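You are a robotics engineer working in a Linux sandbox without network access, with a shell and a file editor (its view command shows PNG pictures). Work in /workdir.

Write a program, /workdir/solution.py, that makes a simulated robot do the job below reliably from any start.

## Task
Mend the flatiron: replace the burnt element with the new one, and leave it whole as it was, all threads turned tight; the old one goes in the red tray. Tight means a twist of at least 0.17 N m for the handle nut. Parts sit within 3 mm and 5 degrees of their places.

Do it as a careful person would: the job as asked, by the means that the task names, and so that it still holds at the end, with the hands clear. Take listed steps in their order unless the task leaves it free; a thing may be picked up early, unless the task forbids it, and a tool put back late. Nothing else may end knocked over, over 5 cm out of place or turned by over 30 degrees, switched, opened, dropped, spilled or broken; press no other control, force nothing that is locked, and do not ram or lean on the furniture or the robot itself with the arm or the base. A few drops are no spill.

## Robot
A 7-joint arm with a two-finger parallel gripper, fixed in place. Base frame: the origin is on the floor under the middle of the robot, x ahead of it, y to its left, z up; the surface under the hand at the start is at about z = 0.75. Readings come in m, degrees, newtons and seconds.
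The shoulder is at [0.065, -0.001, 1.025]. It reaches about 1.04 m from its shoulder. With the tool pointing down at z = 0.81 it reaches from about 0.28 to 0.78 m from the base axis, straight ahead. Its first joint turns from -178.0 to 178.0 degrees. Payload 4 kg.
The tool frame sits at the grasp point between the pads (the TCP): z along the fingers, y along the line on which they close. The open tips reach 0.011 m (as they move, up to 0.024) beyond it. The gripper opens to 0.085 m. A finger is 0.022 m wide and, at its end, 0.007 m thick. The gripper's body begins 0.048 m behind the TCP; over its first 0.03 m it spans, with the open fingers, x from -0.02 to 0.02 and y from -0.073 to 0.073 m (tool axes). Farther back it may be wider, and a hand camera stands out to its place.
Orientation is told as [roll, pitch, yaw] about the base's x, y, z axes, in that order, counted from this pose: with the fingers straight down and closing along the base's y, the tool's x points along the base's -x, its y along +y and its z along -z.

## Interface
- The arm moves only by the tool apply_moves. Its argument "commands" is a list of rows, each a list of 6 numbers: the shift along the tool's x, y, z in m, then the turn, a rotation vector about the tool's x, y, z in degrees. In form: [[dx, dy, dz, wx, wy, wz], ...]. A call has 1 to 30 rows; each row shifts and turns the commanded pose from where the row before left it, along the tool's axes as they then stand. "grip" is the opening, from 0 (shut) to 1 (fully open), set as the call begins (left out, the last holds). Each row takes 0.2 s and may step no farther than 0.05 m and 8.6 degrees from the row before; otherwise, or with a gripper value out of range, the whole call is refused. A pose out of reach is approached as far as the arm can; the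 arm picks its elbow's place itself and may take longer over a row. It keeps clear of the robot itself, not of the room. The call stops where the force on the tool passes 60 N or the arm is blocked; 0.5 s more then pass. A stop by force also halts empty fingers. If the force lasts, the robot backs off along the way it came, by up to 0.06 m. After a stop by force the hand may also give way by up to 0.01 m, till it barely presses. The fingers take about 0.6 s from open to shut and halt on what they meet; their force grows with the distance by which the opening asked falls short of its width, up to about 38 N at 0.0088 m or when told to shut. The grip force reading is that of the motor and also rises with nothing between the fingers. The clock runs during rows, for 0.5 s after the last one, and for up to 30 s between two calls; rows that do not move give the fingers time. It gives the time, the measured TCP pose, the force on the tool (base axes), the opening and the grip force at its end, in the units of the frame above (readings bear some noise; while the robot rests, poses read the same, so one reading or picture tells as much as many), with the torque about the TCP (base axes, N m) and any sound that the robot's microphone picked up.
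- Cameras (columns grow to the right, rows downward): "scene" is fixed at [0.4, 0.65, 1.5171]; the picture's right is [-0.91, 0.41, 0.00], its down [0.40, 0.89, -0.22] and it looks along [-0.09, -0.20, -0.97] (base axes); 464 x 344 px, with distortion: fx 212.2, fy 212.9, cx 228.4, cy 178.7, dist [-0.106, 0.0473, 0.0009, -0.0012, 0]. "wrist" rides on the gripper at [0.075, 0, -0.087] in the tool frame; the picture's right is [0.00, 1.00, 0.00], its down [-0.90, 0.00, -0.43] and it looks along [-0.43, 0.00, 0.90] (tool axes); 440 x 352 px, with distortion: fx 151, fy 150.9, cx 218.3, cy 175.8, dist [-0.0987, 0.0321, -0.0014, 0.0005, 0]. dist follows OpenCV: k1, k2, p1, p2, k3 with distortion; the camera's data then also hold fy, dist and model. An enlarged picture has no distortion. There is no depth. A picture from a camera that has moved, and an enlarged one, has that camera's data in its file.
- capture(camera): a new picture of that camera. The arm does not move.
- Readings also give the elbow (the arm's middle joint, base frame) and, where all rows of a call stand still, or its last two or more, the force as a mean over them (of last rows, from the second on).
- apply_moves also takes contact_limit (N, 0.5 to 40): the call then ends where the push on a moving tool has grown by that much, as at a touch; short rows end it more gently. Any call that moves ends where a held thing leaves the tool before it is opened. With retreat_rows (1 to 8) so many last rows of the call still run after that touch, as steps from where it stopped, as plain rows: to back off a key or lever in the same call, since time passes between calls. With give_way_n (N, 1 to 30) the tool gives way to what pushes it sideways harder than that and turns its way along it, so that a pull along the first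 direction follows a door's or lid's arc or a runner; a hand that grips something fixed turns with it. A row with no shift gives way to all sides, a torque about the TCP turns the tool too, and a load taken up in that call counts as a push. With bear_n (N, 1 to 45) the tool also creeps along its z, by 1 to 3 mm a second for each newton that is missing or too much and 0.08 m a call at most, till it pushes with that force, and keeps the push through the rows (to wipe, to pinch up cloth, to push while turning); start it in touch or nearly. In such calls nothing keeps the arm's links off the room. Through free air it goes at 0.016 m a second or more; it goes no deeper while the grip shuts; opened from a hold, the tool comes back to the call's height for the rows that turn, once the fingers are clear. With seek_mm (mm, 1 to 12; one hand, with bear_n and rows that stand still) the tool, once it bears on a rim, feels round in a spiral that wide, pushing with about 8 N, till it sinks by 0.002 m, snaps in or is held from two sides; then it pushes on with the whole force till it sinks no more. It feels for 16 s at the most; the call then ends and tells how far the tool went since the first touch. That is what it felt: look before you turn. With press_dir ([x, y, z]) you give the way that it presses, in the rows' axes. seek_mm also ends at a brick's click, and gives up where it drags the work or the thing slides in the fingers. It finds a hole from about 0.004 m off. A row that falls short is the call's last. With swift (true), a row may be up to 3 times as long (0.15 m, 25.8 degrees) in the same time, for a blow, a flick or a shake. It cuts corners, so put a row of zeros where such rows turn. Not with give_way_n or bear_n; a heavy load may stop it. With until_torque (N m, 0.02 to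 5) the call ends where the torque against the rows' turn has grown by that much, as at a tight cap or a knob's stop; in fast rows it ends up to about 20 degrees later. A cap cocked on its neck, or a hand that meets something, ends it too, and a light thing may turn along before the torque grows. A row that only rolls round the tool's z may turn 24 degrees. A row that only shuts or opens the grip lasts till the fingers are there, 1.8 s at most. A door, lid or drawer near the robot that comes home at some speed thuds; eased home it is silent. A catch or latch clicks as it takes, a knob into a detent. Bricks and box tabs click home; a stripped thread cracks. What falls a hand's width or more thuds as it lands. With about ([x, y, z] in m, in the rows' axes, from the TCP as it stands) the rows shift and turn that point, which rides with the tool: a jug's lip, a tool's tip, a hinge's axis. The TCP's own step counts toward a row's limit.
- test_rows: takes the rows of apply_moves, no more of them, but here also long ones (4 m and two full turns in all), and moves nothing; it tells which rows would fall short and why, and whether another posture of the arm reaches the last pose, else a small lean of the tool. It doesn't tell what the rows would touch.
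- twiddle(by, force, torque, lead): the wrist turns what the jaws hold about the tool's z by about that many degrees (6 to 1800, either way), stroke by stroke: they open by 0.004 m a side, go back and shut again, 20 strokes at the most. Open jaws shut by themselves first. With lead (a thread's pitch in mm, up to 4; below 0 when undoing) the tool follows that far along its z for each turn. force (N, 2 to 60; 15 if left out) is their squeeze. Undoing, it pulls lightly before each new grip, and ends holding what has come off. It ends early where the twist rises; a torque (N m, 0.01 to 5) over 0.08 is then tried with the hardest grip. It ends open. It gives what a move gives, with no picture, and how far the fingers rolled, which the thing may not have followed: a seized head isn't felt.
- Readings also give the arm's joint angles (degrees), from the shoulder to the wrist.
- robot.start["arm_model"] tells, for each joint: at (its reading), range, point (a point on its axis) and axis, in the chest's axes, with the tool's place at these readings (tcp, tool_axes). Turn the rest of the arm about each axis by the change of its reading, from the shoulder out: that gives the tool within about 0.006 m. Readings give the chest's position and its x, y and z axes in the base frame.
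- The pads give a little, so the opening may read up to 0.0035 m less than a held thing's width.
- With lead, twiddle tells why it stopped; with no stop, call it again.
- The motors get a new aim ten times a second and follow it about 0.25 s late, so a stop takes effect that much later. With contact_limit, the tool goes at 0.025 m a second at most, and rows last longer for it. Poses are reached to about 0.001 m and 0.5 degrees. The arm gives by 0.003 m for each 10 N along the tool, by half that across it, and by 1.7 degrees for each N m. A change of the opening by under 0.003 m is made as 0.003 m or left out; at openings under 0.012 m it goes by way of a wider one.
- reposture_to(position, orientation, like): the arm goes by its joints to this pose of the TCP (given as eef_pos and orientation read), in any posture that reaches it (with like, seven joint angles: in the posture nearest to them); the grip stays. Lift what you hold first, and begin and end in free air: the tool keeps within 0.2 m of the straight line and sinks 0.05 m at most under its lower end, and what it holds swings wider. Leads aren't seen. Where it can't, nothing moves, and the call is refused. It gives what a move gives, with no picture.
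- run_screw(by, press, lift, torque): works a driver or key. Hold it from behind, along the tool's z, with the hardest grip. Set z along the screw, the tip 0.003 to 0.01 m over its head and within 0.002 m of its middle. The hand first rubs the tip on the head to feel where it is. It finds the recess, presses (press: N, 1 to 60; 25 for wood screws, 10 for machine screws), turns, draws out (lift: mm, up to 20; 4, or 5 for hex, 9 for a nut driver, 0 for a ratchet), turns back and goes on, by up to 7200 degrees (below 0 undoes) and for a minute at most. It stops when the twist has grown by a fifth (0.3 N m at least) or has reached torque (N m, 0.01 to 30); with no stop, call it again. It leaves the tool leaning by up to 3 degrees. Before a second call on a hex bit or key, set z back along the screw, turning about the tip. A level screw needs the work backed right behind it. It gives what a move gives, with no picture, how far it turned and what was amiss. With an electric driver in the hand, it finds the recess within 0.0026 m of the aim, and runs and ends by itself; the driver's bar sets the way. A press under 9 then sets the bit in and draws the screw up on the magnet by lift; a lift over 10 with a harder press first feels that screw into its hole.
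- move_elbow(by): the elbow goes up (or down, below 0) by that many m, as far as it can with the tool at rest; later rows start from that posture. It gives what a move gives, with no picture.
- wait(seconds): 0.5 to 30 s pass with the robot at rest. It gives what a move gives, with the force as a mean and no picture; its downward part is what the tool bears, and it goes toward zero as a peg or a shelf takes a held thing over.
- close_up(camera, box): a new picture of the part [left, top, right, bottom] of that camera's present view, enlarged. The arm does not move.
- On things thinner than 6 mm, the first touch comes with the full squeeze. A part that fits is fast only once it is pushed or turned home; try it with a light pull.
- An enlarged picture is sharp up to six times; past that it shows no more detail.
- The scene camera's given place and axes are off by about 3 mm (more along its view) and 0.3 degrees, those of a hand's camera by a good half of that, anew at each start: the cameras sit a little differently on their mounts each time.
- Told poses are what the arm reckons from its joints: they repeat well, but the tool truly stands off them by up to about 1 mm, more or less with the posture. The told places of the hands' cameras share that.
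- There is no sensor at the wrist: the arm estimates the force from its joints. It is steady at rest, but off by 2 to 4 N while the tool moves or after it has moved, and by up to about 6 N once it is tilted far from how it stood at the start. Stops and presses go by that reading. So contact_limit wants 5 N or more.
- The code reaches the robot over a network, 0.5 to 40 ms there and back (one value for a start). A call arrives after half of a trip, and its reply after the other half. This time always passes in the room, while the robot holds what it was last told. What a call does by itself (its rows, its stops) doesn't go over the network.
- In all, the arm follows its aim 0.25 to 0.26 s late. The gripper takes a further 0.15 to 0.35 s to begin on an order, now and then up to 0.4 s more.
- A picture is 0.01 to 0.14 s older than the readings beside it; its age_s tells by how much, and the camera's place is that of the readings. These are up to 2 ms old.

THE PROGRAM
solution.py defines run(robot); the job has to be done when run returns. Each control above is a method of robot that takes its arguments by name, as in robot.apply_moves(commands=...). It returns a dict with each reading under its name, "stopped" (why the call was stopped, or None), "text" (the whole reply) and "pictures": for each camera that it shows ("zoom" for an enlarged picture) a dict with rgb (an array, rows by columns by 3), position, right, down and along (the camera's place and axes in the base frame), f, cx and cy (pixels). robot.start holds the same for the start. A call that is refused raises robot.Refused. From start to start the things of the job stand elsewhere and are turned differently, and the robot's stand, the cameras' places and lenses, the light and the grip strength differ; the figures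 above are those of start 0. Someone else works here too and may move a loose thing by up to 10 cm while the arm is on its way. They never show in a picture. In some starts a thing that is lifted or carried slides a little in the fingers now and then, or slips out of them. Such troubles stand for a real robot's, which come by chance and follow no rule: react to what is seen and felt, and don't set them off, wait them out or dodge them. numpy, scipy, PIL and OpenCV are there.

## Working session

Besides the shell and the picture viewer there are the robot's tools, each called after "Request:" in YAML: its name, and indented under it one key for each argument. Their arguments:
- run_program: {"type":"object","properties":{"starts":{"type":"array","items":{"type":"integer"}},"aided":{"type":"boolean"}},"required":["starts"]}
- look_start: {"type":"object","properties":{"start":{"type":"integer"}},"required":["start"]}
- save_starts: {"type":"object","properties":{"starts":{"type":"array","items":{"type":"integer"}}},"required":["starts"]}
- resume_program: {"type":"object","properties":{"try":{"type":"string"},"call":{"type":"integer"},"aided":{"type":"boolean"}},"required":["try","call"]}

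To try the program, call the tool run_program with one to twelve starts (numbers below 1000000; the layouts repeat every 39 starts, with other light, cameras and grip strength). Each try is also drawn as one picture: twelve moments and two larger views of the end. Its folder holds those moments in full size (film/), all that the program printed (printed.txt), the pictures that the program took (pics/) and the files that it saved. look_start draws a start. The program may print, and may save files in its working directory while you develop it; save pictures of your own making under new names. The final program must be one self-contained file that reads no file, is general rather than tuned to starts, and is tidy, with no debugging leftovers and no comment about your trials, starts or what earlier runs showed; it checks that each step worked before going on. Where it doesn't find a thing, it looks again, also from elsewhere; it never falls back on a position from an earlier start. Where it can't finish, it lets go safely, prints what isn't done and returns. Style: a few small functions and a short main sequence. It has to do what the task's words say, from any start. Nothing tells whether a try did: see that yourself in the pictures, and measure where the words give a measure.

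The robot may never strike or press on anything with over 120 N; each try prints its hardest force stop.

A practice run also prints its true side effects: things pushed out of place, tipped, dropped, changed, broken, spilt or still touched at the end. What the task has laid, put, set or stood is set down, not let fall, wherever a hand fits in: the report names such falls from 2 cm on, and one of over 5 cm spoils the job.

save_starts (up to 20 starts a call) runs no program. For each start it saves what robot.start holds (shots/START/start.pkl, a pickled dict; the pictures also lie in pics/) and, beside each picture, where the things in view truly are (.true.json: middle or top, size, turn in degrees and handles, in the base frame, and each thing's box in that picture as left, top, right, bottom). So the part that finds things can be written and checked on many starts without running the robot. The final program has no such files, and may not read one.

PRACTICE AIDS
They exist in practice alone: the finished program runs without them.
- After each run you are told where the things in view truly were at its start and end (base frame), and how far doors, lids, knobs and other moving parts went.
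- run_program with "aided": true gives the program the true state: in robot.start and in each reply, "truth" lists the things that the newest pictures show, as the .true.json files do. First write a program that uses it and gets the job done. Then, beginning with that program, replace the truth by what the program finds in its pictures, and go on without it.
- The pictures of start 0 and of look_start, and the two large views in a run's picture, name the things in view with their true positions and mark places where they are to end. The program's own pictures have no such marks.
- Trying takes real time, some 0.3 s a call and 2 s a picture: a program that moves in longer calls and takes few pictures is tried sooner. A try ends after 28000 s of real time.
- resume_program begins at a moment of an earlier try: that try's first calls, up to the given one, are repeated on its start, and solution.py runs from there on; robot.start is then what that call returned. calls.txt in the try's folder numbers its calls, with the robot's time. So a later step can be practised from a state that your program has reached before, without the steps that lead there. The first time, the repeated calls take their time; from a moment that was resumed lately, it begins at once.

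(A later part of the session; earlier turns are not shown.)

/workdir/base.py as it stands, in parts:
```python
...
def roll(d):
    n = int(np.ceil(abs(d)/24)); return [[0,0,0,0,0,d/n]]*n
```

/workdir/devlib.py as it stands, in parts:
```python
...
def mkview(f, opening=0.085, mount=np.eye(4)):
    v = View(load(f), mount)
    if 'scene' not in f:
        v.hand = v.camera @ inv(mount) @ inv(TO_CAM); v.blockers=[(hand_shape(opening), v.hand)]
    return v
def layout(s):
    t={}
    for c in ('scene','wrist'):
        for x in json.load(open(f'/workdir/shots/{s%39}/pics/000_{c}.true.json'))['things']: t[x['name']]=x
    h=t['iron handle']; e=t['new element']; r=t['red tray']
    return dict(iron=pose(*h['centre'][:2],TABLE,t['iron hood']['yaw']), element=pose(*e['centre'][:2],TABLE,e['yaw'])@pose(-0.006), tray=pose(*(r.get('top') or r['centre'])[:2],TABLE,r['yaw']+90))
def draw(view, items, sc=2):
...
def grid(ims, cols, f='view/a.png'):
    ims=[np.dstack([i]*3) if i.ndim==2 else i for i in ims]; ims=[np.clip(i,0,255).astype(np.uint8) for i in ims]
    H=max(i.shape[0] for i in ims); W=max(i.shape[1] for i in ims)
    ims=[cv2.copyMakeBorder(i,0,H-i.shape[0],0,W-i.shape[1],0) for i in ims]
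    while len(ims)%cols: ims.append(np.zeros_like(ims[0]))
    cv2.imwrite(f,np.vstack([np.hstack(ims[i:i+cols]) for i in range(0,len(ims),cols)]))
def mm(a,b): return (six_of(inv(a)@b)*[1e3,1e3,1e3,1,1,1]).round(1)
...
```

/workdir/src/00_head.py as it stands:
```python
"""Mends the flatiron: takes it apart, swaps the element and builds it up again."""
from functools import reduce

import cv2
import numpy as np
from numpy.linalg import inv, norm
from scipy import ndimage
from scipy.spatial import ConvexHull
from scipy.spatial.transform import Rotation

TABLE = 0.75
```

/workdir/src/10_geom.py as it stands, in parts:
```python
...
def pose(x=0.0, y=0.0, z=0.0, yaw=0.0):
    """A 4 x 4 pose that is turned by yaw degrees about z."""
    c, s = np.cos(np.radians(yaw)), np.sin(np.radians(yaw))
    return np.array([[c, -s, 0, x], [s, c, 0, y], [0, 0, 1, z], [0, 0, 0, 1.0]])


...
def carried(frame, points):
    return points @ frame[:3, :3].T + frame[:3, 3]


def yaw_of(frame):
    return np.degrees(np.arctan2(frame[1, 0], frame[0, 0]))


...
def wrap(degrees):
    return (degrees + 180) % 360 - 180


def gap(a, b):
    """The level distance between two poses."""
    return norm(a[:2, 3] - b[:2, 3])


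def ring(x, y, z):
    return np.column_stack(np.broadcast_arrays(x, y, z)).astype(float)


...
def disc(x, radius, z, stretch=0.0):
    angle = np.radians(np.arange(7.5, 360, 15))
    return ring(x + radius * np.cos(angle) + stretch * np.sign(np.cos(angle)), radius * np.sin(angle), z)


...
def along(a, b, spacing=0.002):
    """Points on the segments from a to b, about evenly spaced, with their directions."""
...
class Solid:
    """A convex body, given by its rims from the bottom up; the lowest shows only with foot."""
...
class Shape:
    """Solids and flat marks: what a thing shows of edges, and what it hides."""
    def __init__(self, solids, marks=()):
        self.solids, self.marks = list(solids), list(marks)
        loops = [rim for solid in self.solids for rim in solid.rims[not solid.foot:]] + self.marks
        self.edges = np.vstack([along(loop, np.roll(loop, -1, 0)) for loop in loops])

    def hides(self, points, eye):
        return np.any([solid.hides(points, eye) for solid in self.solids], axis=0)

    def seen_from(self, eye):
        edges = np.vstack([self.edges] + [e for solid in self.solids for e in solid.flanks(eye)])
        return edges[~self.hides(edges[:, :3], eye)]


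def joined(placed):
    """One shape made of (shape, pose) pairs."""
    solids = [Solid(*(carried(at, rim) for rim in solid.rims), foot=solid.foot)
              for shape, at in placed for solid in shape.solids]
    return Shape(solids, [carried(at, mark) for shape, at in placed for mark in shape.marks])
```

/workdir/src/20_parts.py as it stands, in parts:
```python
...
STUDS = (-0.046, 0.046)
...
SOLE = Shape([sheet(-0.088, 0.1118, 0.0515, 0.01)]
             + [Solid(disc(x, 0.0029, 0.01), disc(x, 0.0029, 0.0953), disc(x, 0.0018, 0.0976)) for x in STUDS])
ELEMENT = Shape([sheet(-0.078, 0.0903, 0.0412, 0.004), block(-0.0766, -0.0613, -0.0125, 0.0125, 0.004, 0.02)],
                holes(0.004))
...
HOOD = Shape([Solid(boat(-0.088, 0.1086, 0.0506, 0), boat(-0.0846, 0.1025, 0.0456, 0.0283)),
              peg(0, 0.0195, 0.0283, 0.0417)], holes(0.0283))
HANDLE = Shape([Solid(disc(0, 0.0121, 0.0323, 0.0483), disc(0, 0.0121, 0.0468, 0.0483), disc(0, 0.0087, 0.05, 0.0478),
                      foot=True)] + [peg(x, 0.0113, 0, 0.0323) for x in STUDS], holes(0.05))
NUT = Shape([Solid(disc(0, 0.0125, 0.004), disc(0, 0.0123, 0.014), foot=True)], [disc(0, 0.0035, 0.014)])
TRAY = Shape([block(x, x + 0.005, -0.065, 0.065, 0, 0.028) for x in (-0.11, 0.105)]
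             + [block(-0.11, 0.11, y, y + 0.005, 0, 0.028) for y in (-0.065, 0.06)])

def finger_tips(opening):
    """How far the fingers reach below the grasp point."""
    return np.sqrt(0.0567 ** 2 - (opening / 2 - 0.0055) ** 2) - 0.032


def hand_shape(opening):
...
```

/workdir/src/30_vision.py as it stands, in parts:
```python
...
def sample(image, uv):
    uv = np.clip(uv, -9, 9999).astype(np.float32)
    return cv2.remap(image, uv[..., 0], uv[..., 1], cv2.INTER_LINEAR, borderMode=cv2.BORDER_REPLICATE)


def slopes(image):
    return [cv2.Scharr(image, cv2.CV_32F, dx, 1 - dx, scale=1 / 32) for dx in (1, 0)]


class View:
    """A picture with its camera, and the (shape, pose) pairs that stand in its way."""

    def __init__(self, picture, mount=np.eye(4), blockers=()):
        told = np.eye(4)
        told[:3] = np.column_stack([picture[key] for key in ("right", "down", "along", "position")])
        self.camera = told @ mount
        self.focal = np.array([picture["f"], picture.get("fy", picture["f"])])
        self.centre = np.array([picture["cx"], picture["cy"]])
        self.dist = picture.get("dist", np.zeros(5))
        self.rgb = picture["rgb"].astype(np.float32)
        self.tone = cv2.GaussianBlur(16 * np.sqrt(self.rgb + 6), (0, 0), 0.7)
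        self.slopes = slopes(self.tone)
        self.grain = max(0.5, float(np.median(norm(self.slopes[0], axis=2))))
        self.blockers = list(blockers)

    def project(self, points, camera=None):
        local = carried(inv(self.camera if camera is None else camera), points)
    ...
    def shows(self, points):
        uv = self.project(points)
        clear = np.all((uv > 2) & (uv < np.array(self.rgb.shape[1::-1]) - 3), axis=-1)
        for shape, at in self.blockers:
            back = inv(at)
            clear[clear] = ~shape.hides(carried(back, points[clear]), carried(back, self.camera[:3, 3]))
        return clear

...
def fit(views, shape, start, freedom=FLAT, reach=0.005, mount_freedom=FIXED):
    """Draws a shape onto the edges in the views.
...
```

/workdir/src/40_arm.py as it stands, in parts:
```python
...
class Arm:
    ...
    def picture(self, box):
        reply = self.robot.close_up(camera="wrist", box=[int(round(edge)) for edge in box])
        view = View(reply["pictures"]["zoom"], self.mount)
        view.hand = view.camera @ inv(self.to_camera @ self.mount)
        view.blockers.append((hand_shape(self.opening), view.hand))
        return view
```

View /workdir/view/a.png

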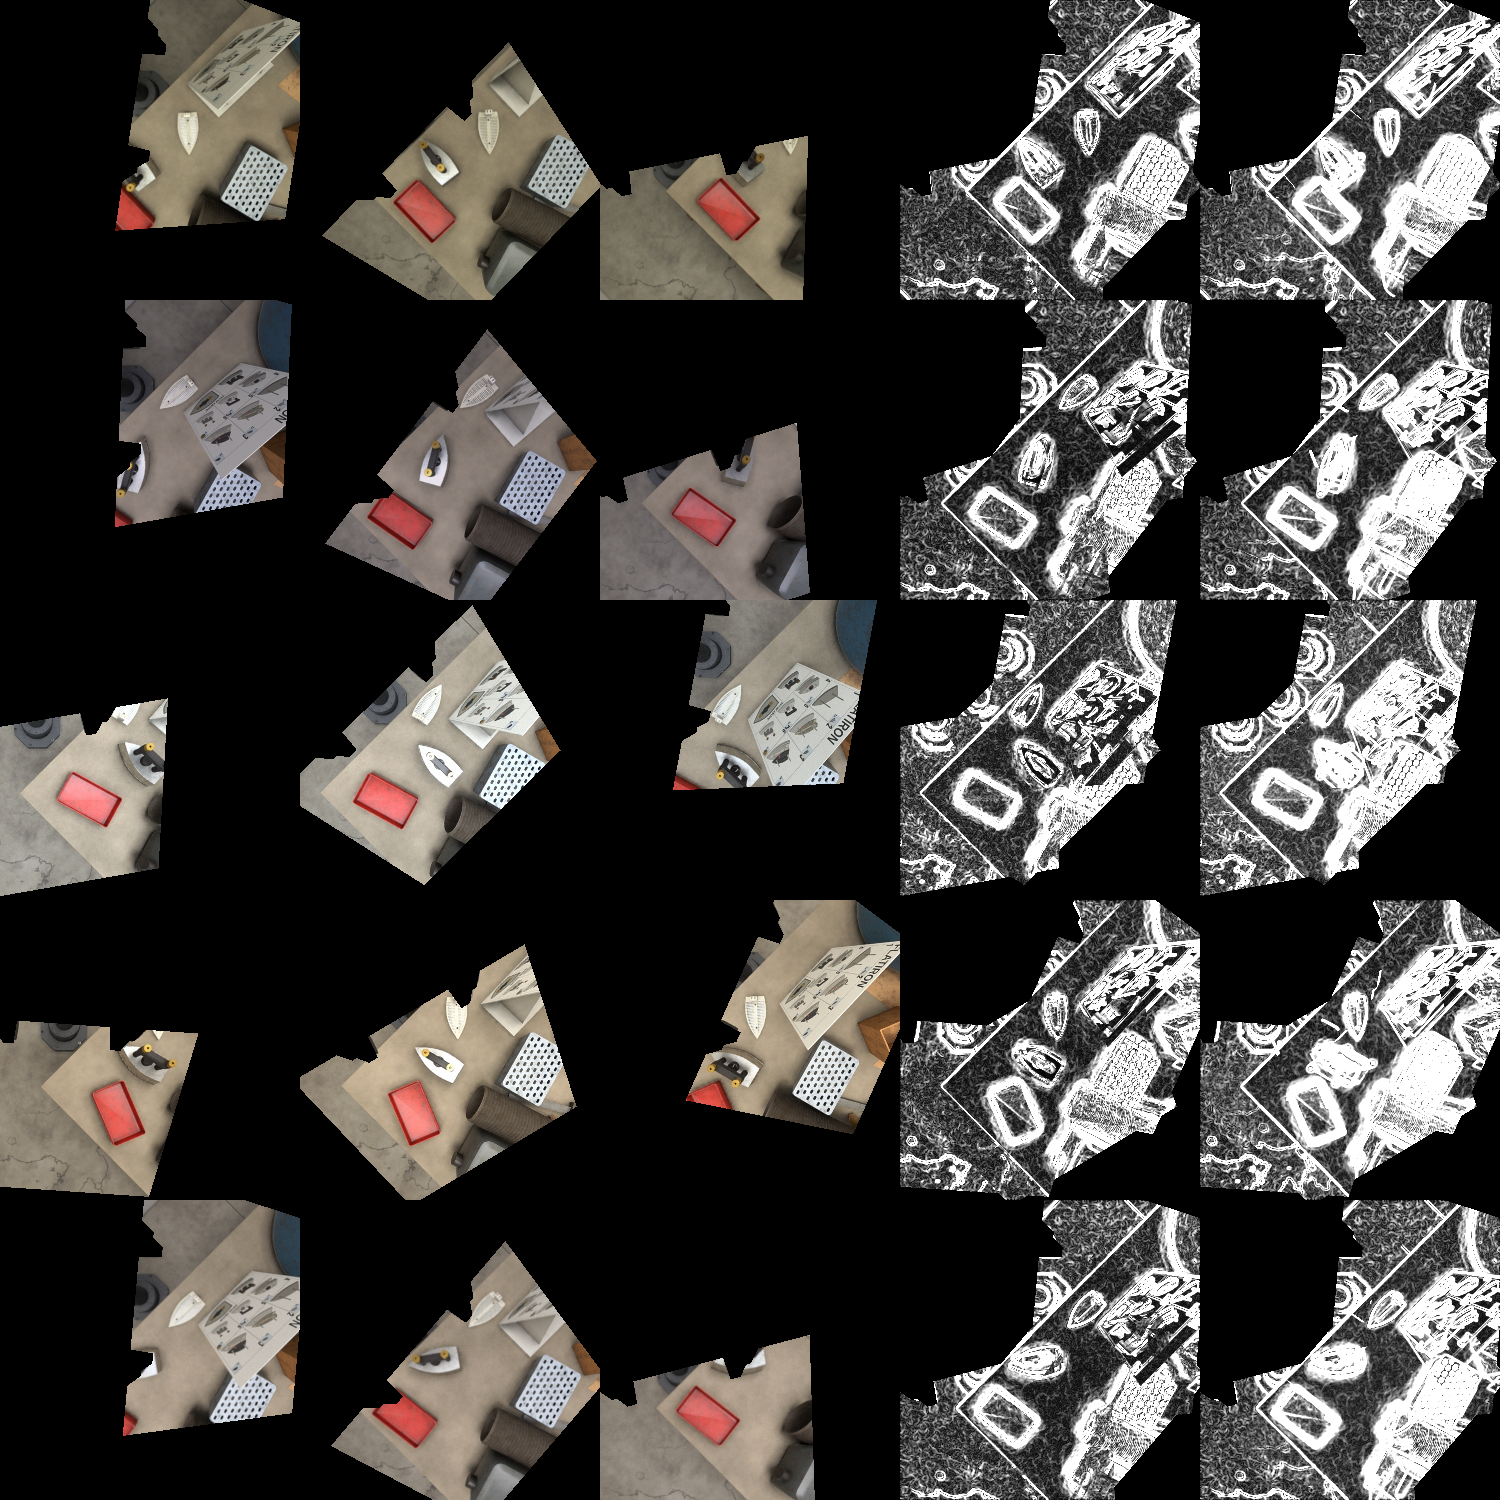

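```bash
cd /workdir && cat > src/35_search.py <<'E'
CELL = 0.004


class Grid:
    """A square of level cells about a place."""

    def __init__(self, at, span):
        self.shape = (int(2 * span / CELL),) * 2
        self.corner = at[:2, 3] - span

    def points(self, z):
        i, j = np.indices(self.shape)
        return np.dstack([self.corner[0] + i * CELL, self.corner[1] + j * CELL, np.full(self.shape, z)])

    def cells(self, points):
        cells = np.clip(((points[..., :2] - self.corner) / CELL).round().astype(int), 0, self.shape[0] - 1)
        return cells[..., 0], cells[..., 1]

    def cover(self, outlines, margin=0.0):
        """The cells within margin of any of the convex outlines."""
        inside = np.zeros(self.shape, np.uint8)
        for outline in outlines:
            cv2.fillConvexPoly(inside, cv2.convexHull(np.int32(self.cells(outline)[::-1]).T), 1)
        return clearance(inside == 0) <= margin

    def laid_out(self, view, z):
        """A picture as it falls on the cells at a height, and how much it counts at each."""
        points, eye = self.points(z), view.camera[:3, 3]
        blur = 0.3 * CELL * view.focal[0] / (eye[2] - z)
        uv = view.project(points)
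        steep = (eye[2] - z) / norm(points - eye, axis=2)
        return sample(cv2.GaussianBlur(view.tone, (0, 0), blur), uv), steep ** 6 * (sample(view.open, uv) > 0.99)


def clearance(mask):
    """How far each cell lies inside the mask."""
    return CELL * cv2.distanceTransform(mask.astype(np.uint8), cv2.DIST_L2, cv2.DIST_MASK_PRECISE)


def edge_field(views, grid, z):
    """The edges at a height, as complex numbers at twice the angle of their normals."""
    field, count = 0, 1e-6
    for view in views:
        image, weight = grid.laid_out(view, z)
        gy, gx = slopes(image)
        edge = ((gx + 1j * gy) ** 2).sum(2)
        field, count = field + weight * edge / (abs(edge) + 40), count + weight
    return ndimage.gaussian_filter(field / count, 0.7).astype(np.complex64)


def likely_poses(views, shape, grid, count):
    """Where on the table the edges in the views look most like the shape."""
    edges = shape.seen_from(np.array([0, 0, 9.0]))
    edges = edges[abs(edges[:, 5]) < 0.1]
    layers = [edges[edges[:, 2].round(2) == level] for level in np.unique(edges[:, 2].round(2))]
    fields = [fft.fft2(edge_field(views, grid, TABLE + layer[:, 2].mean())) for layer in layers]
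    yaws, likeness = np.arange(0, 360, 6), []
    for yaw in yaws:
        total = 0
        for layer, field in zip(layers, fields):
            stamp = np.zeros(grid.shape, np.complex64)
            cells = (carried(pose(yaw=yaw), layer[:, :3])[:, :2] / CELL).round().astype(int)
            np.add.at(stamp, tuple(cells.T), -(layer[:, 3] + 1j * layer[:, 4]) ** 2 * np.exp(2j * np.radians(yaw)))
            total = total + field * fft.fft2(stamp).conj()
        likeness.append(fft.ifft2(total).real)
    likeness = np.array(likeness)
    peaks = np.argwhere(likeness == ndimage.maximum_filter(likeness, (9, 9, 9), mode="wrap"))
    peaks = peaks[np.argsort(-likeness[tuple(peaks.T)])[:count]]
    return [pose(*grid.corner + CELL * peak[1:], TABLE, yaws[peak[0]]) for peak in peaks]


E
python3 - <<'E'
s=open('src/30_vision.py').read()
s=s.replace('''        self.blockers = list(blockers)

''','''        self.open, self.blockers = np.ones(self.rgb.shape[:2], np.float32), []

    def block(self, shape, at):
        """Notes something that stands in the way."""
        self.blockers.append((shape, at))
        for solid in shape.solids:
            corners = self.project(carried(at, np.vstack(solid.rims))).clip(-4000, 4000)
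            cv2.fillConvexPoly(self.open, cv2.convexHull(np.int32(corners)), 0)

''').replace(', blockers=()):','):').replace('"""A picture with its camera, and the (shape, pose) pairs that stand in its way."""','"""A picture with its camera."""')
s=s.replace("self.open, self.blockers = np.ones(self.rgb.shape[:2], np.float32), []","self.open, self.blockers = np.pad(np.ones(np.subtract(self.rgb.shape[:2], 4), np.float32), 2), []")
open('src/30_vision.py','w').write(s)
s=open('src/40_arm.py').read().replace("view.blockers.append((hand_shape(self.opening), view.hand))","view.block(hand_shape(self.opening), view.hand)")
open('src/40_arm.py','w').write(s)
s=open('src/00_head.py').read().replace('from scipy import ndimage','from scipy import fft, ndimage')
open('src/00_head.py','w').write(s)
s=open('devlib.py').read().replace("v.blockers=[(hand_shape(opening), v.hand)]","v.block(hand_shape(opening), v.hand)")
s+='''
WHOLE=joined([(SOLE,pose()),(HOOD,pose(z=.0105)),(HANDLE,pose(z=.039))]+[(NUT,pose(x,0,.089)) for x in STUDS])
'''
open('devlib.py','w').write(s)
E
cat > t3.py <<'E'
from devlib import *
for d in sorted(glob.glob('runs/017_start*')):
    s=int(d.split('start')[1]); vs=[mkview(f) for f in sorted(glob.glob(d+'/pics/*zoom.png'))]
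    L=layout(s); g=Grid(L['iron'],0.64)
    for name,sh in (('iron',WHOLE),('element',ELEMENT),('tray',TRAY)):
        t=time.time(); c=likely_poses(vs,sh,g,6); t1=time.time()-t
        fs=[fit(vs,sh,p,reach=0.008) for p in c]
        print(s,name,' '.join('%s%.2f'%('*' if gap(f[0],L[name])<.01 and abs(wrap((yaw_of(f[0])-yaw_of(L[name]))*(2 if name=='tray' else 1)))<8 else ' ',f[1]) for f in fs), mm(L[name],max(fs,key=lambda f:f[1])[0]), round(t1,1), round(time.time()-t,1))
E
python3 t3.py
```

```text
39 iron *0.68  0.44  0.21  0.17  0.25  0.27 [-0.7 -2.  -0.5 -0.  -0.  -0.3] 1.5 2.3
39 element *0.91  0.30  0.29  0.35  0.36  0.31 [-0.3  2.4  0.4  0.   0.  -0.4] 0.7 1.0
39 tray *0.46 *0.45  0.26  0.27  0.32  0.29 [ 1.8 -2.5 -1.7  0.1  0.  -1. ] 0.5 0.9
40 iron *0.77  0.49  0.16  0.28  0.17  0.34 [-1.2  1.4 -1.4  0.   0.   0.2] 1.3 2.0
40 element *0.85  0.30  0.37  0.33  0.23  0.35 [-1.6 -0.2 -1.5 -0.  -0.  -0.4] 0.6 0.8
40 tray *0.51 *0.51  0.45  0.45  0.29  0.20 [ 1.4 -0.3 -0.5 -0.  -0.   0.4] 0.5 0.9
41 iron *0.73  0.48  0.17  0.27  0.18  0.19 [-0.   1.  -0.3 -0.1 -0.   0. ] 1.1 1.9
41 element *0.90  0.30  0.37  0.37  0.36  0.24 [ 1.1  0.2  0.1 -0.   0.  -0.6] 0.7 1.0
41 tray *0.54 *0.54  0.27  0.39  0.29  0.26 [-4.1  1.4 -0.5  0.  -0.  -0. ] 0.5 0.9
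44 iron *0.71  0.40  0.21  0.18  0.15  0.15 [ 1.2 -2.2 -1.6  0.  -0.  -0.4] 1.3 2.0
44 element *0.92  0.31  0.36  0.33  0.33  0.30 [-1.4  1.9 -0.5  0.  -0.   0.2] 0.6 0.9
44 tray *0.38 *0.37  0.24  0.24  0.25  0.25 [ 2.4 -2.5 -0.8  0.   0.  -0.6] 0.5 0.9
47 iron *0.73  0.28  0.19  0.22  0.19  0.16 [ 0.5  0.2 -2.4 -0.  -0.  -0. ] 1.2 2.0
47 element *0.79  0.22  0.37  0.32  0.32  0.32 [ 0.4  0.4 -0.4 -0.  -0.   0.5] 0.7 1.0
47 tray *0.51 *0.52  0.26  0.26  0.28  0.28 [   3.2   -1.9   -1.2   -0.1    0.  -179.7] 0.5 0.9
52 iron *0.73  0.25  0.46  0.24  0.19  0.21 [-2.  -3.1 -3.4 -0.   0.   0.3] 1.3 2.0
52 element *0.75  0.21  0.37  0.46  0.36  0.38 [-0.9  2.1 -1.1 -0.   0.   0.3] 0.7 1.0
52 tray *0.54 *0.54  0.24  0.24  0.23  0.22 [   1.8   -1.4   -0.5   -0.2    0.1 -179.7] 0.5 0.9
55 iron *0.69  0.43  0.24  0.27  0.25  0.27 [-1.9  0.3 -1.4  0.   0.  -0. ] 1.3 2.1
55 element *0.87  0.31  0.38  0.34  0.37  0.24 [ 0.5  1.  -0.2  0.  -0.   0.3] 0.7 0.9
55 tray *0.47 *0.47  0.25  0.25  0.22  0.20 [ -2.5   0.4  -1.1   0.1  -0.1 179.6] 0.5 0.9
59 iron *0.68  0.44  0.38  0.16  0.15  0.28 [-3.4 -3.5 -2.6  0.   0.  -0.3] 1.3 2.1
59 element *0.86  0.34  0.28  0.36  0.35  0.34 [-4.3  5.6  0.2  0.   0.  -0.5] 0.6 0.9
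59 tray *0.40 *0.41  0.27  0.27  0.22  0.22 [ 1.8 -2.8 -0.3  0.   0.1 -0.1] 0.5 0.9
60 iron *0.75  0.51  0.16  0.37  0.32  0.32 [-0.7 -0.5 -2.5 -0.  -0.   0.1] 1.2 2.1
60 element *0.92  0.44  0.17  0.33  0.46  0.44 [ 0.6 -0.9 -0.   0.   0.   0.1] 0.7 1.0
60 tray *0.47 *0.46  0.23  0.29  0.21  0.20 [   2.1   -1.    -1.8    0.     0.  -179.2] 0.5 1.0
63 iron *0.80  0.52  0.43  0.30  0.35  0.19 [-0.1  0.7  0.5 -0.  -0.  -0.6] 1.3 2.1
63 element *0.93  0.35  0.23  0.42  0.41  0.37 [ 0.7 -0.1  0.4  0.   0.  -0.1] 0.6 0.9
63 tray *0.48 *0.46  0.28  0.28  0.32  0.32 [  -1.9   -0.4   -0.7   -0.     0.  -178.8] 0.5 0.9
71 iron *0.63  0.36  0.17  0.19  0.24  0.23 [-0.3  0.8 -1.   0.  -0.1 -0.4] 1.2 2.0
71 element *0.86  0.37  0.29  0.30  0.34  0.32 [-0.4  1.4 -0.6 -0.  -0.  -0.1] 0.7 1.0
71 tray *0.43 *0.43  0.30  0.20  0.23  0.17 [ 3.   0.3 -0.8 -0.   0.   0.6] 0.5 0.9
75 iron *0.73  0.17  0.12  0.12  0.28  0.25 [ 1.3 -0.6 -0.7 -0.  -0.  -0. ] 1.3 2.0
75 element *0.86  0.27  0.32  0.36  0.38  0.28 [ 0.2  0.9  0.2 -0.  -0.  -0.3] 0.6 0.8
75 tray *0.43 *0.43  0.16  0.16  0.35  0.34 [   4.4   -1.6   -0.8    0.1    0.  -178.3] 0.5 0.9
```

```bash
cd /workdir && cat > t4.py <<'E'
from devlib import *
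def rounded(x,y,r,z):
    a=np.radians(np.arange(11.25,360,22.5)); return ring(r*np.cos(a)+(x-r)*np.sign(np.cos(a)), r*np.sin(a)+(y-r)*np.sign(np.sin(a)), z)
D=[]
for d in sorted(glob.glob('runs/017_start*')):
    s=int(d.split('start')[1]); D.append(([mkview(f) for f in sorted(glob.glob(d+'/pics/*zoom.png'))],layout(s)['tray']))
for w,r,inner,foot,tap in [(0,.008,0,0,0),(0,.008,.004,0,0),(0,.008,0,1,0),(-.001,.008,0,0,0),(-.001,.008,0,1,0),(-.002,.008,0,1,0),(-.001,.008,.003,1,0),(-.001,.008,0,1,0.003)]:
    T=Shape([Solid(rounded(.11+w-tap,.065+w-tap,r,0),rounded(.11+w,.065+w,r,.028),foot=foot)],[rounded(.11+w-inner,.065+w-inner,r-inner,.028)] if inner else [])
    fs=[fit(vs,T,at,reach=.006) for vs,at in D]
    print(w,r,inner,foot,tap,np.round([f[1] for f in fs],2), np.abs([mm(at,f[0])[:2] for f,(vs,at) in zip(fs,D)]).max(0))
T=Shape([Solid(rounded(.109,.064,.008,0),rounded(.109,.064,.008,.028),foot=True)])
ims=[]
for vs,at in D[:3]:
    p=fit(vs,T,at)[0]
    for v in vs:
        u=v.project(at[:3,3]).astype(int)
        if v.shows(at[None,:3,3])[0]: ims.append(draw(v,[(T,p)],4)[max(0,u[1]*4-260):u[1]*4+260,max(0,u[0]*4-260):u[0]*4+260])
grid(ims[:6],3)
E
python3 t4.py
```

```text
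0 0.008 0 0 0 [0.77 0.83 0.66 0.66 0.67 0.56 0.81 0.59 0.72 0.75 0.67 0.73] [3.7 2.3]
0 0.008 0.004 0 0 [0.61 0.62 0.71 0.53 0.67 0.56 0.62 0.52 0.6  0.67 0.59 0.49] [2.3 2.9]
0 0.008 0 1 0 [0.68 0.8  0.68 0.53 0.53 0.56 0.74 0.55 0.68 0.72 0.66 0.64] [3.8 1.6]
-0.001 0.008 0 0 0 [0.85 0.95 0.98 0.78 0.78 0.59 0.88 0.71 0.8  0.85 0.82 0.85] [2.5 3.7]
-0.001 0.008 0 1 0 [0.82 0.88 0.9  0.7  0.91 0.62 0.86 0.8  0.72 0.83 0.88 0.84] [2.4 3.9]
-0.002 0.008 0 1 0 [0.75 0.84 0.95 0.75 0.85 0.68 0.8  0.74 0.76 0.84 0.81 0.79] [2.1 3.4]
-0.001 0.008 0.003 1 0 [0.72 0.76 0.8  0.58 0.69 0.58 0.72 0.69 0.67 0.78 0.77 0.66] [2.  3.6]
-0.001 0.008 0 1 0.003 [0.84 0.93 0.94 0.68 0.84 0.7  0.89 0.74 0.8  0.86 0.79 0.81] [2.5 3.2]
```

View /workdir/view/a.png

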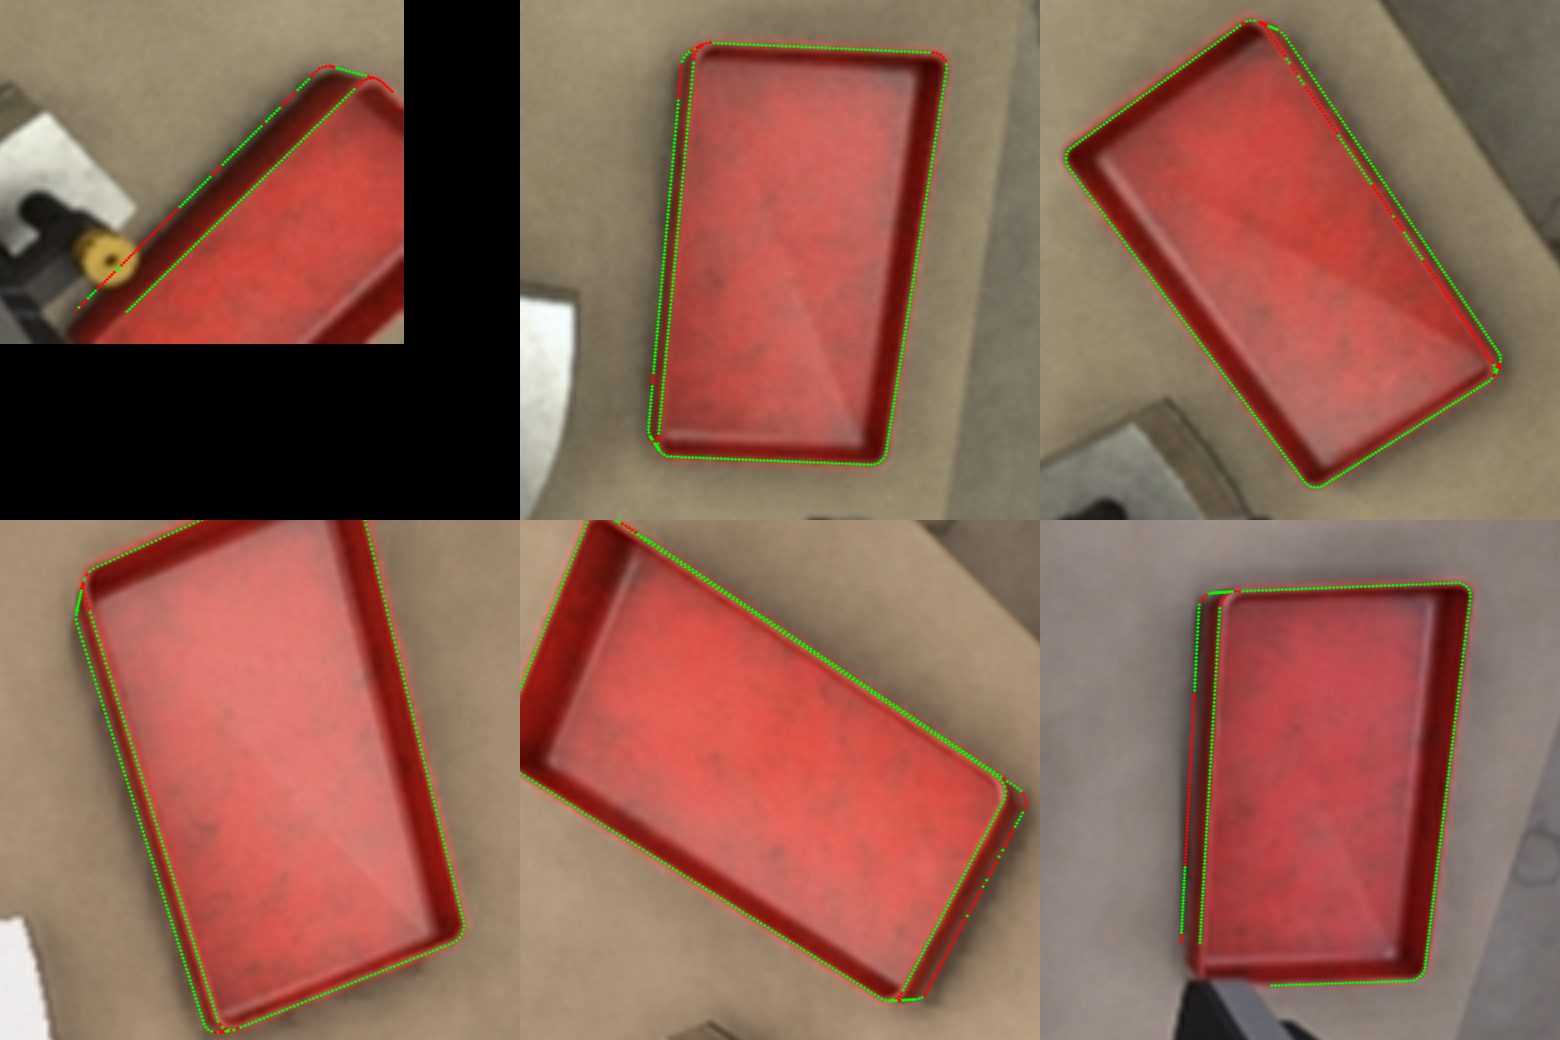

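```bash
cd /workdir && cat > t5.py <<'E'
from devlib import *
MF=np.array([.0015]*3+[.2]*3); ims=[]
for s in (3,8,13):
    fs=sorted(glob.glob(f'runs/015_start{s}/pics/*zoom.png')); L=layout(s)
    vs=[mkview(f) for f in fs]
    at,sc,m=fit(vs[:3],WHOLE,L['iron'],mount_freedom=MF)
    print(s,'joint',mm(L['iron'],at),round(sc,2),'mount',mm(np.eye(4),m))
    vs=[mkview(f,mount=m) for f in fs]
    for v in vs[:4]:
        p,sc,_=fit([v],WHOLE,at); print('   ',mm(at,p),round(sc,2))
    p,sc,_=fit([vs[4]],ELEMENT,L['element']); print('  el',mm(L['element'],p),round(sc,2))
    ims+=[draw(vs[0],[(WHOLE,at)]),draw(vs[3],[(WHOLE,at)])]
grid(ims[:4],2)
E
python3 t5.py
```

```text
3 joint [ 0.8 -0.3  0.1 -0.  -0.2  0. ] 0.83 mount [-0.2  0.1  0.5  0.1  0.2  0.1]
    [ 0. -0.  0. -0. -0. -0.] 0.84
    [ 0.1 -0.   0.1 -0.  -0.1 -0. ] 0.79
    [-0.   0.  -0.1  0.  -0.1  0. ] 0.86
    [ 0.5  0.5 -0.   0.   0.  -0.1] 0.9
  el [ 1.1  0.7  0.3 -0.  -0.  -0.1] 0.93
8 joint [ 0.7  0.2  0.1  0.  -0.1  0.2] 0.83 mount [ 1.6 -0.2 -0.1 -0.   0.1  0. ]
    [-0.1 -0.  -0.1  0.  -0.  -0. ] 0.81
    [ 0.2 -0.  -0.  -0.  -0.1  0. ] 0.83
    [ 0.   0.2  0.2  0.  -0.  -0.1] 0.88
    [ 0.2  0.1 -0.  -0.1  0.   0. ] 0.89
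  el [-0.2  0.6  0.  -0.  -0.   0.5] 0.93
13 joint [-0.3 -0.2  0.2 -0.  -0.1 -0.1] 0.86 mount [ 1.3  0.6  1.6 -0.1  0.2  0.1]
    [ 0.   0.  -0.   0.  -0.1  0. ] 0.86
    [ 0.  -0.   0.2  0.  -0.1 -0. ] 0.83
    [-0.1 -0.  -0.   0.  -0.1 -0. ] 0.93
    [ 0.5  0.4  0.1 -0.   0.1  0. ] 0.92
  el [ 0.8  0.2  0.2  0.  -0.  -0.3] 0.94
```

View /workdir/view/a.png

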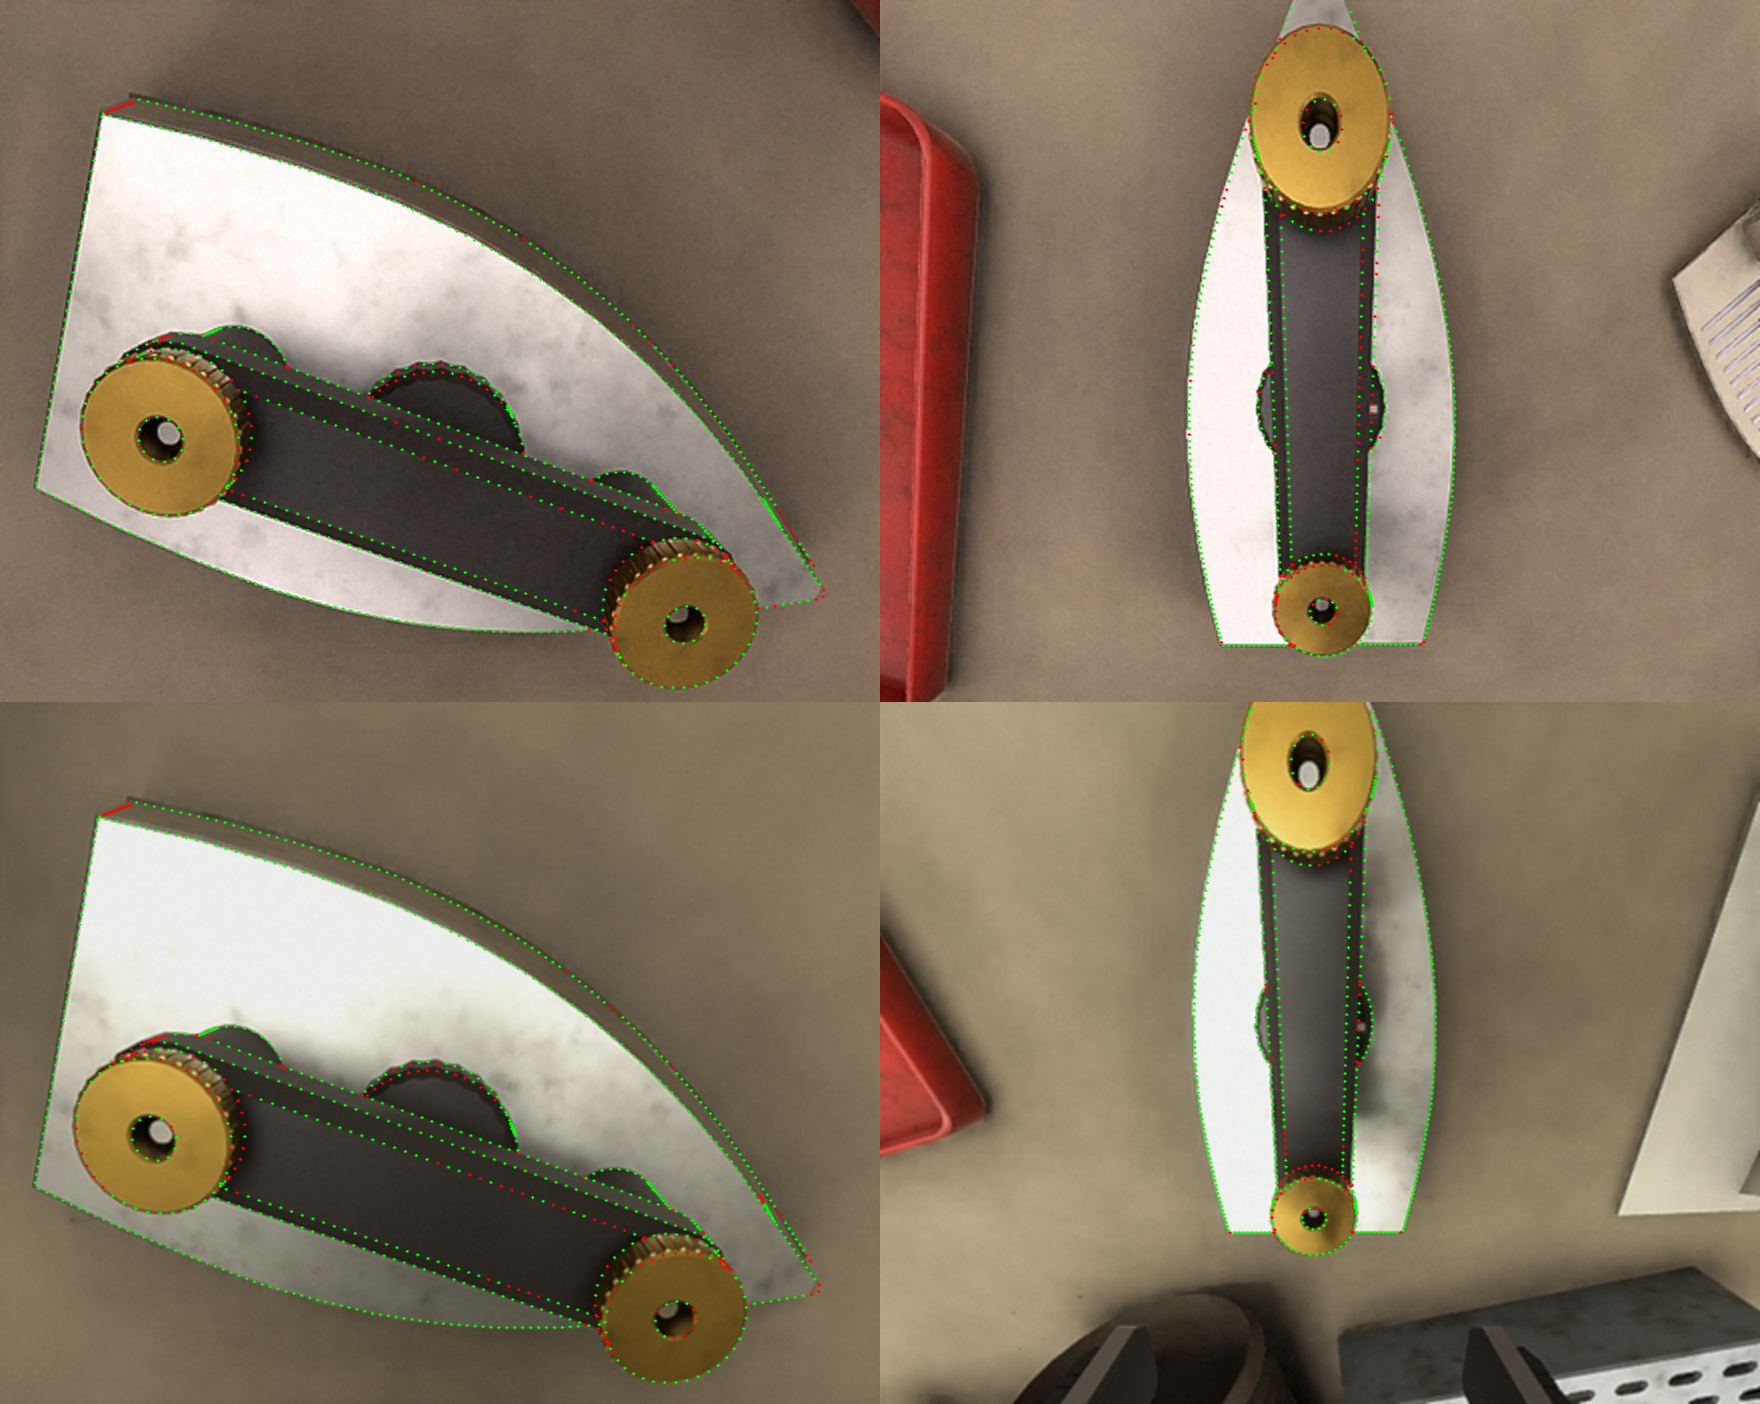

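```bash
cd /workdir && python3 - <<'E'
s=open('src/20_parts.py').read()
a=s.index('TRAY = '); b=s.index('def finger_tips')
s=s[:a]+'''TRAY = Shape([block(-0.1095, 0.1095, -0.0645, 0.0645, 0, 0.028)])


'''+s[b:]
s=s.replace("disc(0, 0.0125, 0.004)","disc(0, 0.0125, 0.006)")
open('src/20_parts.py','w').write(s)
s=open('src/10_geom.py').read()
s=s.replace('''        self.edges = np.vstack([along(loop, np.roll(loop, -1, 0)) for loop in loops])
''','''        self.edges = np.vstack([along(loop, np.roll(loop, -1, 0)) for loop in loops])
        self.corners = np.vstack([rim for solid in self.solids for rim in solid.rims])
        hull = self.corners[ConvexHull(self.corners[:, :2]).vertices] * [1, 1, 0]
        self.outline = along(hull, np.roll(hull, -1, 0), 0.012)[:, :3]
''')
open('src/10_geom.py','w').write(s)
E
cat > src/37_table.py <<'E'
class Table:
    """A map of the table top, and of the room beside whatever else stands on it."""

    def __init__(self, views, middle, placed):
        self.grid = grid = Grid(middle, 0.64)
        rough, tint, count = 0, 0, 1e-6
        for view in views:
            for shape, at in placed:
                view.block(shape, at)
            image, weight = grid.laid_out(view, TABLE)
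            weight = weight * (clearance(weight > 0) > 2 * CELL)
            rough = rough + weight * norm(np.dstack(slopes(image - cv2.GaussianBlur(image, (0, 0), 2))), axis=2)
            tint, count = tint + weight * np.log(image[..., 0] / image[..., 2]), count + weight
        smooth = (ndimage.gaussian_filter(rough / count, 0.6) < 2.2) & (count > 0.01)
        patches, _ = ndimage.label(clearance(smooth) > 2 * CELL)
        outlines = [carried(at, shape.outline) for shape, at in placed]
        seed = np.bincount(patches[grid.cover(outlines, 0.06) & (patches > 0)]).argmax()
        tints = ndimage.median(tint / count, patches, np.arange(patches.max() + 1))
        alike = (abs(tints - tints[seed]) < 0.025) & (np.bincount(patches.ravel()) * CELL ** 2 > 0.003)
        alike[0] = False
        self.dbg = rough / count, tint / count, tints - tints[seed], patches
        bare = clearance(~alike[patches]) <= 2 * CELL
        points = grid.points(TABLE)[..., :2]
        sides = ConvexHull(points[bare])
        beyond = points @ sides.equations[:, :2].T + sides.equations[:, 2] > 0
        lengths = norm(np.diff(sides.points[sides.simplices], axis=1), axis=(1, 2))
        front = np.argmax(lengths * (sides.equations[:, 2] > 0))
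        self.top = (bare | grid.cover(outlines, 0.03)) & ~beyond.any(2)
        self.room = clearance(clearance(clearance(~self.top & ~beyond[..., front]) <= 3 * CELL) > 3 * CELL)


E
cat > t6.py <<'E'
from devlib import *
ims=[]
for d in sorted(glob.glob('runs/017_start*')):
    s=int(d.split('start')[1]); vs=[mkview(f) for f in sorted(glob.glob(d+'/pics/*zoom.png'))]
    L=layout(s); t=time.time()
    g=Grid(L['iron'],0.64); ws=[g.laid_out(v,TABLE) for v in vs]; mos=(sum(a*w[...,None] for a,w in ws)/(sum(w for a,w in ws)[...,None]+1e-9)/16)**2
    T=Table(vs,L['iron'],[(WHOLE,L['iron']),(ELEMENT,L['element']),(TRAY,L['tray'])])
    r,ti,dt,pa=T.dbg; n=np.bincount(pa.ravel())*CELL**2
    print(s,round(time.time()-t,1),[(round(a,3),round(b,3)) for a,b in zip(n[1:],dt[1:]) if a>0.003])
    im=mos[...,::-1].copy(); im[T.top]=im[T.top]*.6+[0,100,0]; im[T.room==0]=im[T.room==0]*.6+[0,0,100]
    ims+=[im,r*50]
grid(ims,6)
E
python3 t6.py
```

```text
39 0.4 [(np.float64(0.034), np.float64(-0.041)), (np.float64(0.004), np.float64(-0.001)), (np.float64(0.173), np.float64(0.0)), (np.float64(0.004), np.float64(-0.041)), (np.float64(0.014), np.float64(0.003)), (np.float64(0.09), np.float64(-0.042)), (np.float64(0.003), np.float64(0.001)), (np.float64(0.008), np.float64(-0.046)), (np.float64(0.015), np.float64(-0.046)), (np.float64(0.016), np.float64(-0.043)), (np.float64(0.004), np.float64(-0.083)), (np.float64(0.008), np.float64(-0.042))]
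40 0.2 [(np.float64(0.012), np.float64(-0.033)), (np.float64(0.008), np.float64(-0.032)), (np.float64(0.177), np.float64(0.0)), (np.float64(0.004), np.float64(-0.076)), (np.float64(0.098), np.float64(-0.033)), (np.float64(0.01), np.float64(-0.034)), (np.float64(0.009), np.float64(-0.037)), (np.float64(0.007), np.float64(-0.034))]
41 0.2 [(np.float64(0.049), np.float64(-0.035)), (np.float64(0.038), np.float64(0.003)), (np.float64(0.003), np.float64(-0.348)), (np.float64(0.157), np.float64(0.0)), (np.float64(0.076), np.float64(-0.039)), (np.float64(0.003), np.float64(-0.0)), (np.float64(0.018), np.float64(-0.045)), (np.float64(0.017), np.float64(-0.039))]
44 0.2 [(np.float64(0.042), np.float64(-0.036)), (np.float64(0.196), np.float64(0.0)), (np.float64(0.079), np.float64(-0.038)), (np.float64(0.009), np.float64(-0.039)), (np.float64(0.015), np.float64(-0.04)), (np.float64(0.019), np.float64(-0.038))]
47 0.2 [(np.float64(0.006), np.float64(-0.032)), (np.float64(0.143), np.float64(0.0)), (np.float64(0.004), np.float64(-0.034)), (np.float64(0.005), np.float64(-0.037)), (np.float64(0.004), np.float64(-0.04)), (np.float64(0.006), np.float64(-0.038))]
52 0.7 [(np.float64(0.049), np.float64(-0.03)), (np.float64(0.175), np.float64(0.0)), (np.float64(0.079), np.float64(-0.034)), (np.float64(0.006), np.float64(-0.037)), (np.float64(0.009), np.float64(-0.041))]
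55 0.2 [(np.float64(0.007), np.float64(-0.038)), (np.float64(0.004), np.float64(-0.039)), (np.float64(0.005), np.float64(0.007)), (np.float64(0.009), np.float64(-0.04)), (np.float64(0.01), np.float64(-0.104)), (np.float64(0.14), np.float64(0.0)), (np.float64(0.006), np.float64(-0.04)), (np.float64(0.004), np.float64(-0.04)), (np.float64(0.029), np.float64(-0.038)), (np.float64(0.004), np.float64(-0.038)), (np.float64(0.01), np.float64(-0.039)), (np.float64(0.003), np.float64(-0.039)), (np.float64(0.007), np.float64(-0.037))]
59 0.2 [(np.float64(0.175), np.float64(0.0)), (np.float64(0.007), np.float64(0.01)), (np.float64(0.063), np.float64(-0.031)), (np.float64(0.007), np.float64(0.002)), (np.float64(0.003), np.float64(-0.034)), (np.float64(0.006), np.float64(-0.036)), (np.float64(0.006), np.float64(-0.036))]
60 0.2 [(np.float64(0.045), np.float64(0.007)), (np.float64(0.004), np.float64(-0.328)), (np.float64(0.131), np.float64(0.0)), (np.float64(0.011), np.float64(0.008)), (np.float64(0.096), np.float64(-0.035)), (np.float64(0.007), np.float64(0.002)), (np.float64(0.01), np.float64(-0.037)), (np.float64(0.009), np.float64(-0.038)), (np.float64(0.004), np.float64(-0.035))]
63 0.2 [(np.float64(0.015), np.float64(-0.036)), (np.float64(0.17), np.float64(0.0)), (np.float64(0.08), np.float64(-0.041)), (np.float64(0.01), np.float64(-0.043)), (np.float64(0.009), np.float64(-0.044)), (np.float64(0.01), np.float64(-0.043))]
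71 0.3 [(np.float64(0.025), np.float64(-0.031)), (np.float64(0.045), np.float64(0.006)), (np.float64(0.008), np.float64(-0.031)), (np.float64(0.144), np.float64(0.0)), (np.float64(0.075), np.float64(-0.031)), (np.float64(0.005), np.float64(0.001)), (np.float64(0.005), np.float64(-0.034)), (np.float64(0.017), np.float64(-0.038)), (np.float64(0.011), np.float64(-0.036))]
75 0.2 [(np.float64(0.17), np.float64(0.0)), (np.float64(0.017), np.float64(-0.037)), (np.float64(0.004), np.float64(-0.036)), (np.float64(0.008), np.float64(-0.001)), (np.float64(0.112), np.float64(-0.037)), (np.float64(0.011), np.float64(-0.039)), (np.float64(0.007), np.float64(-0.041))]
```

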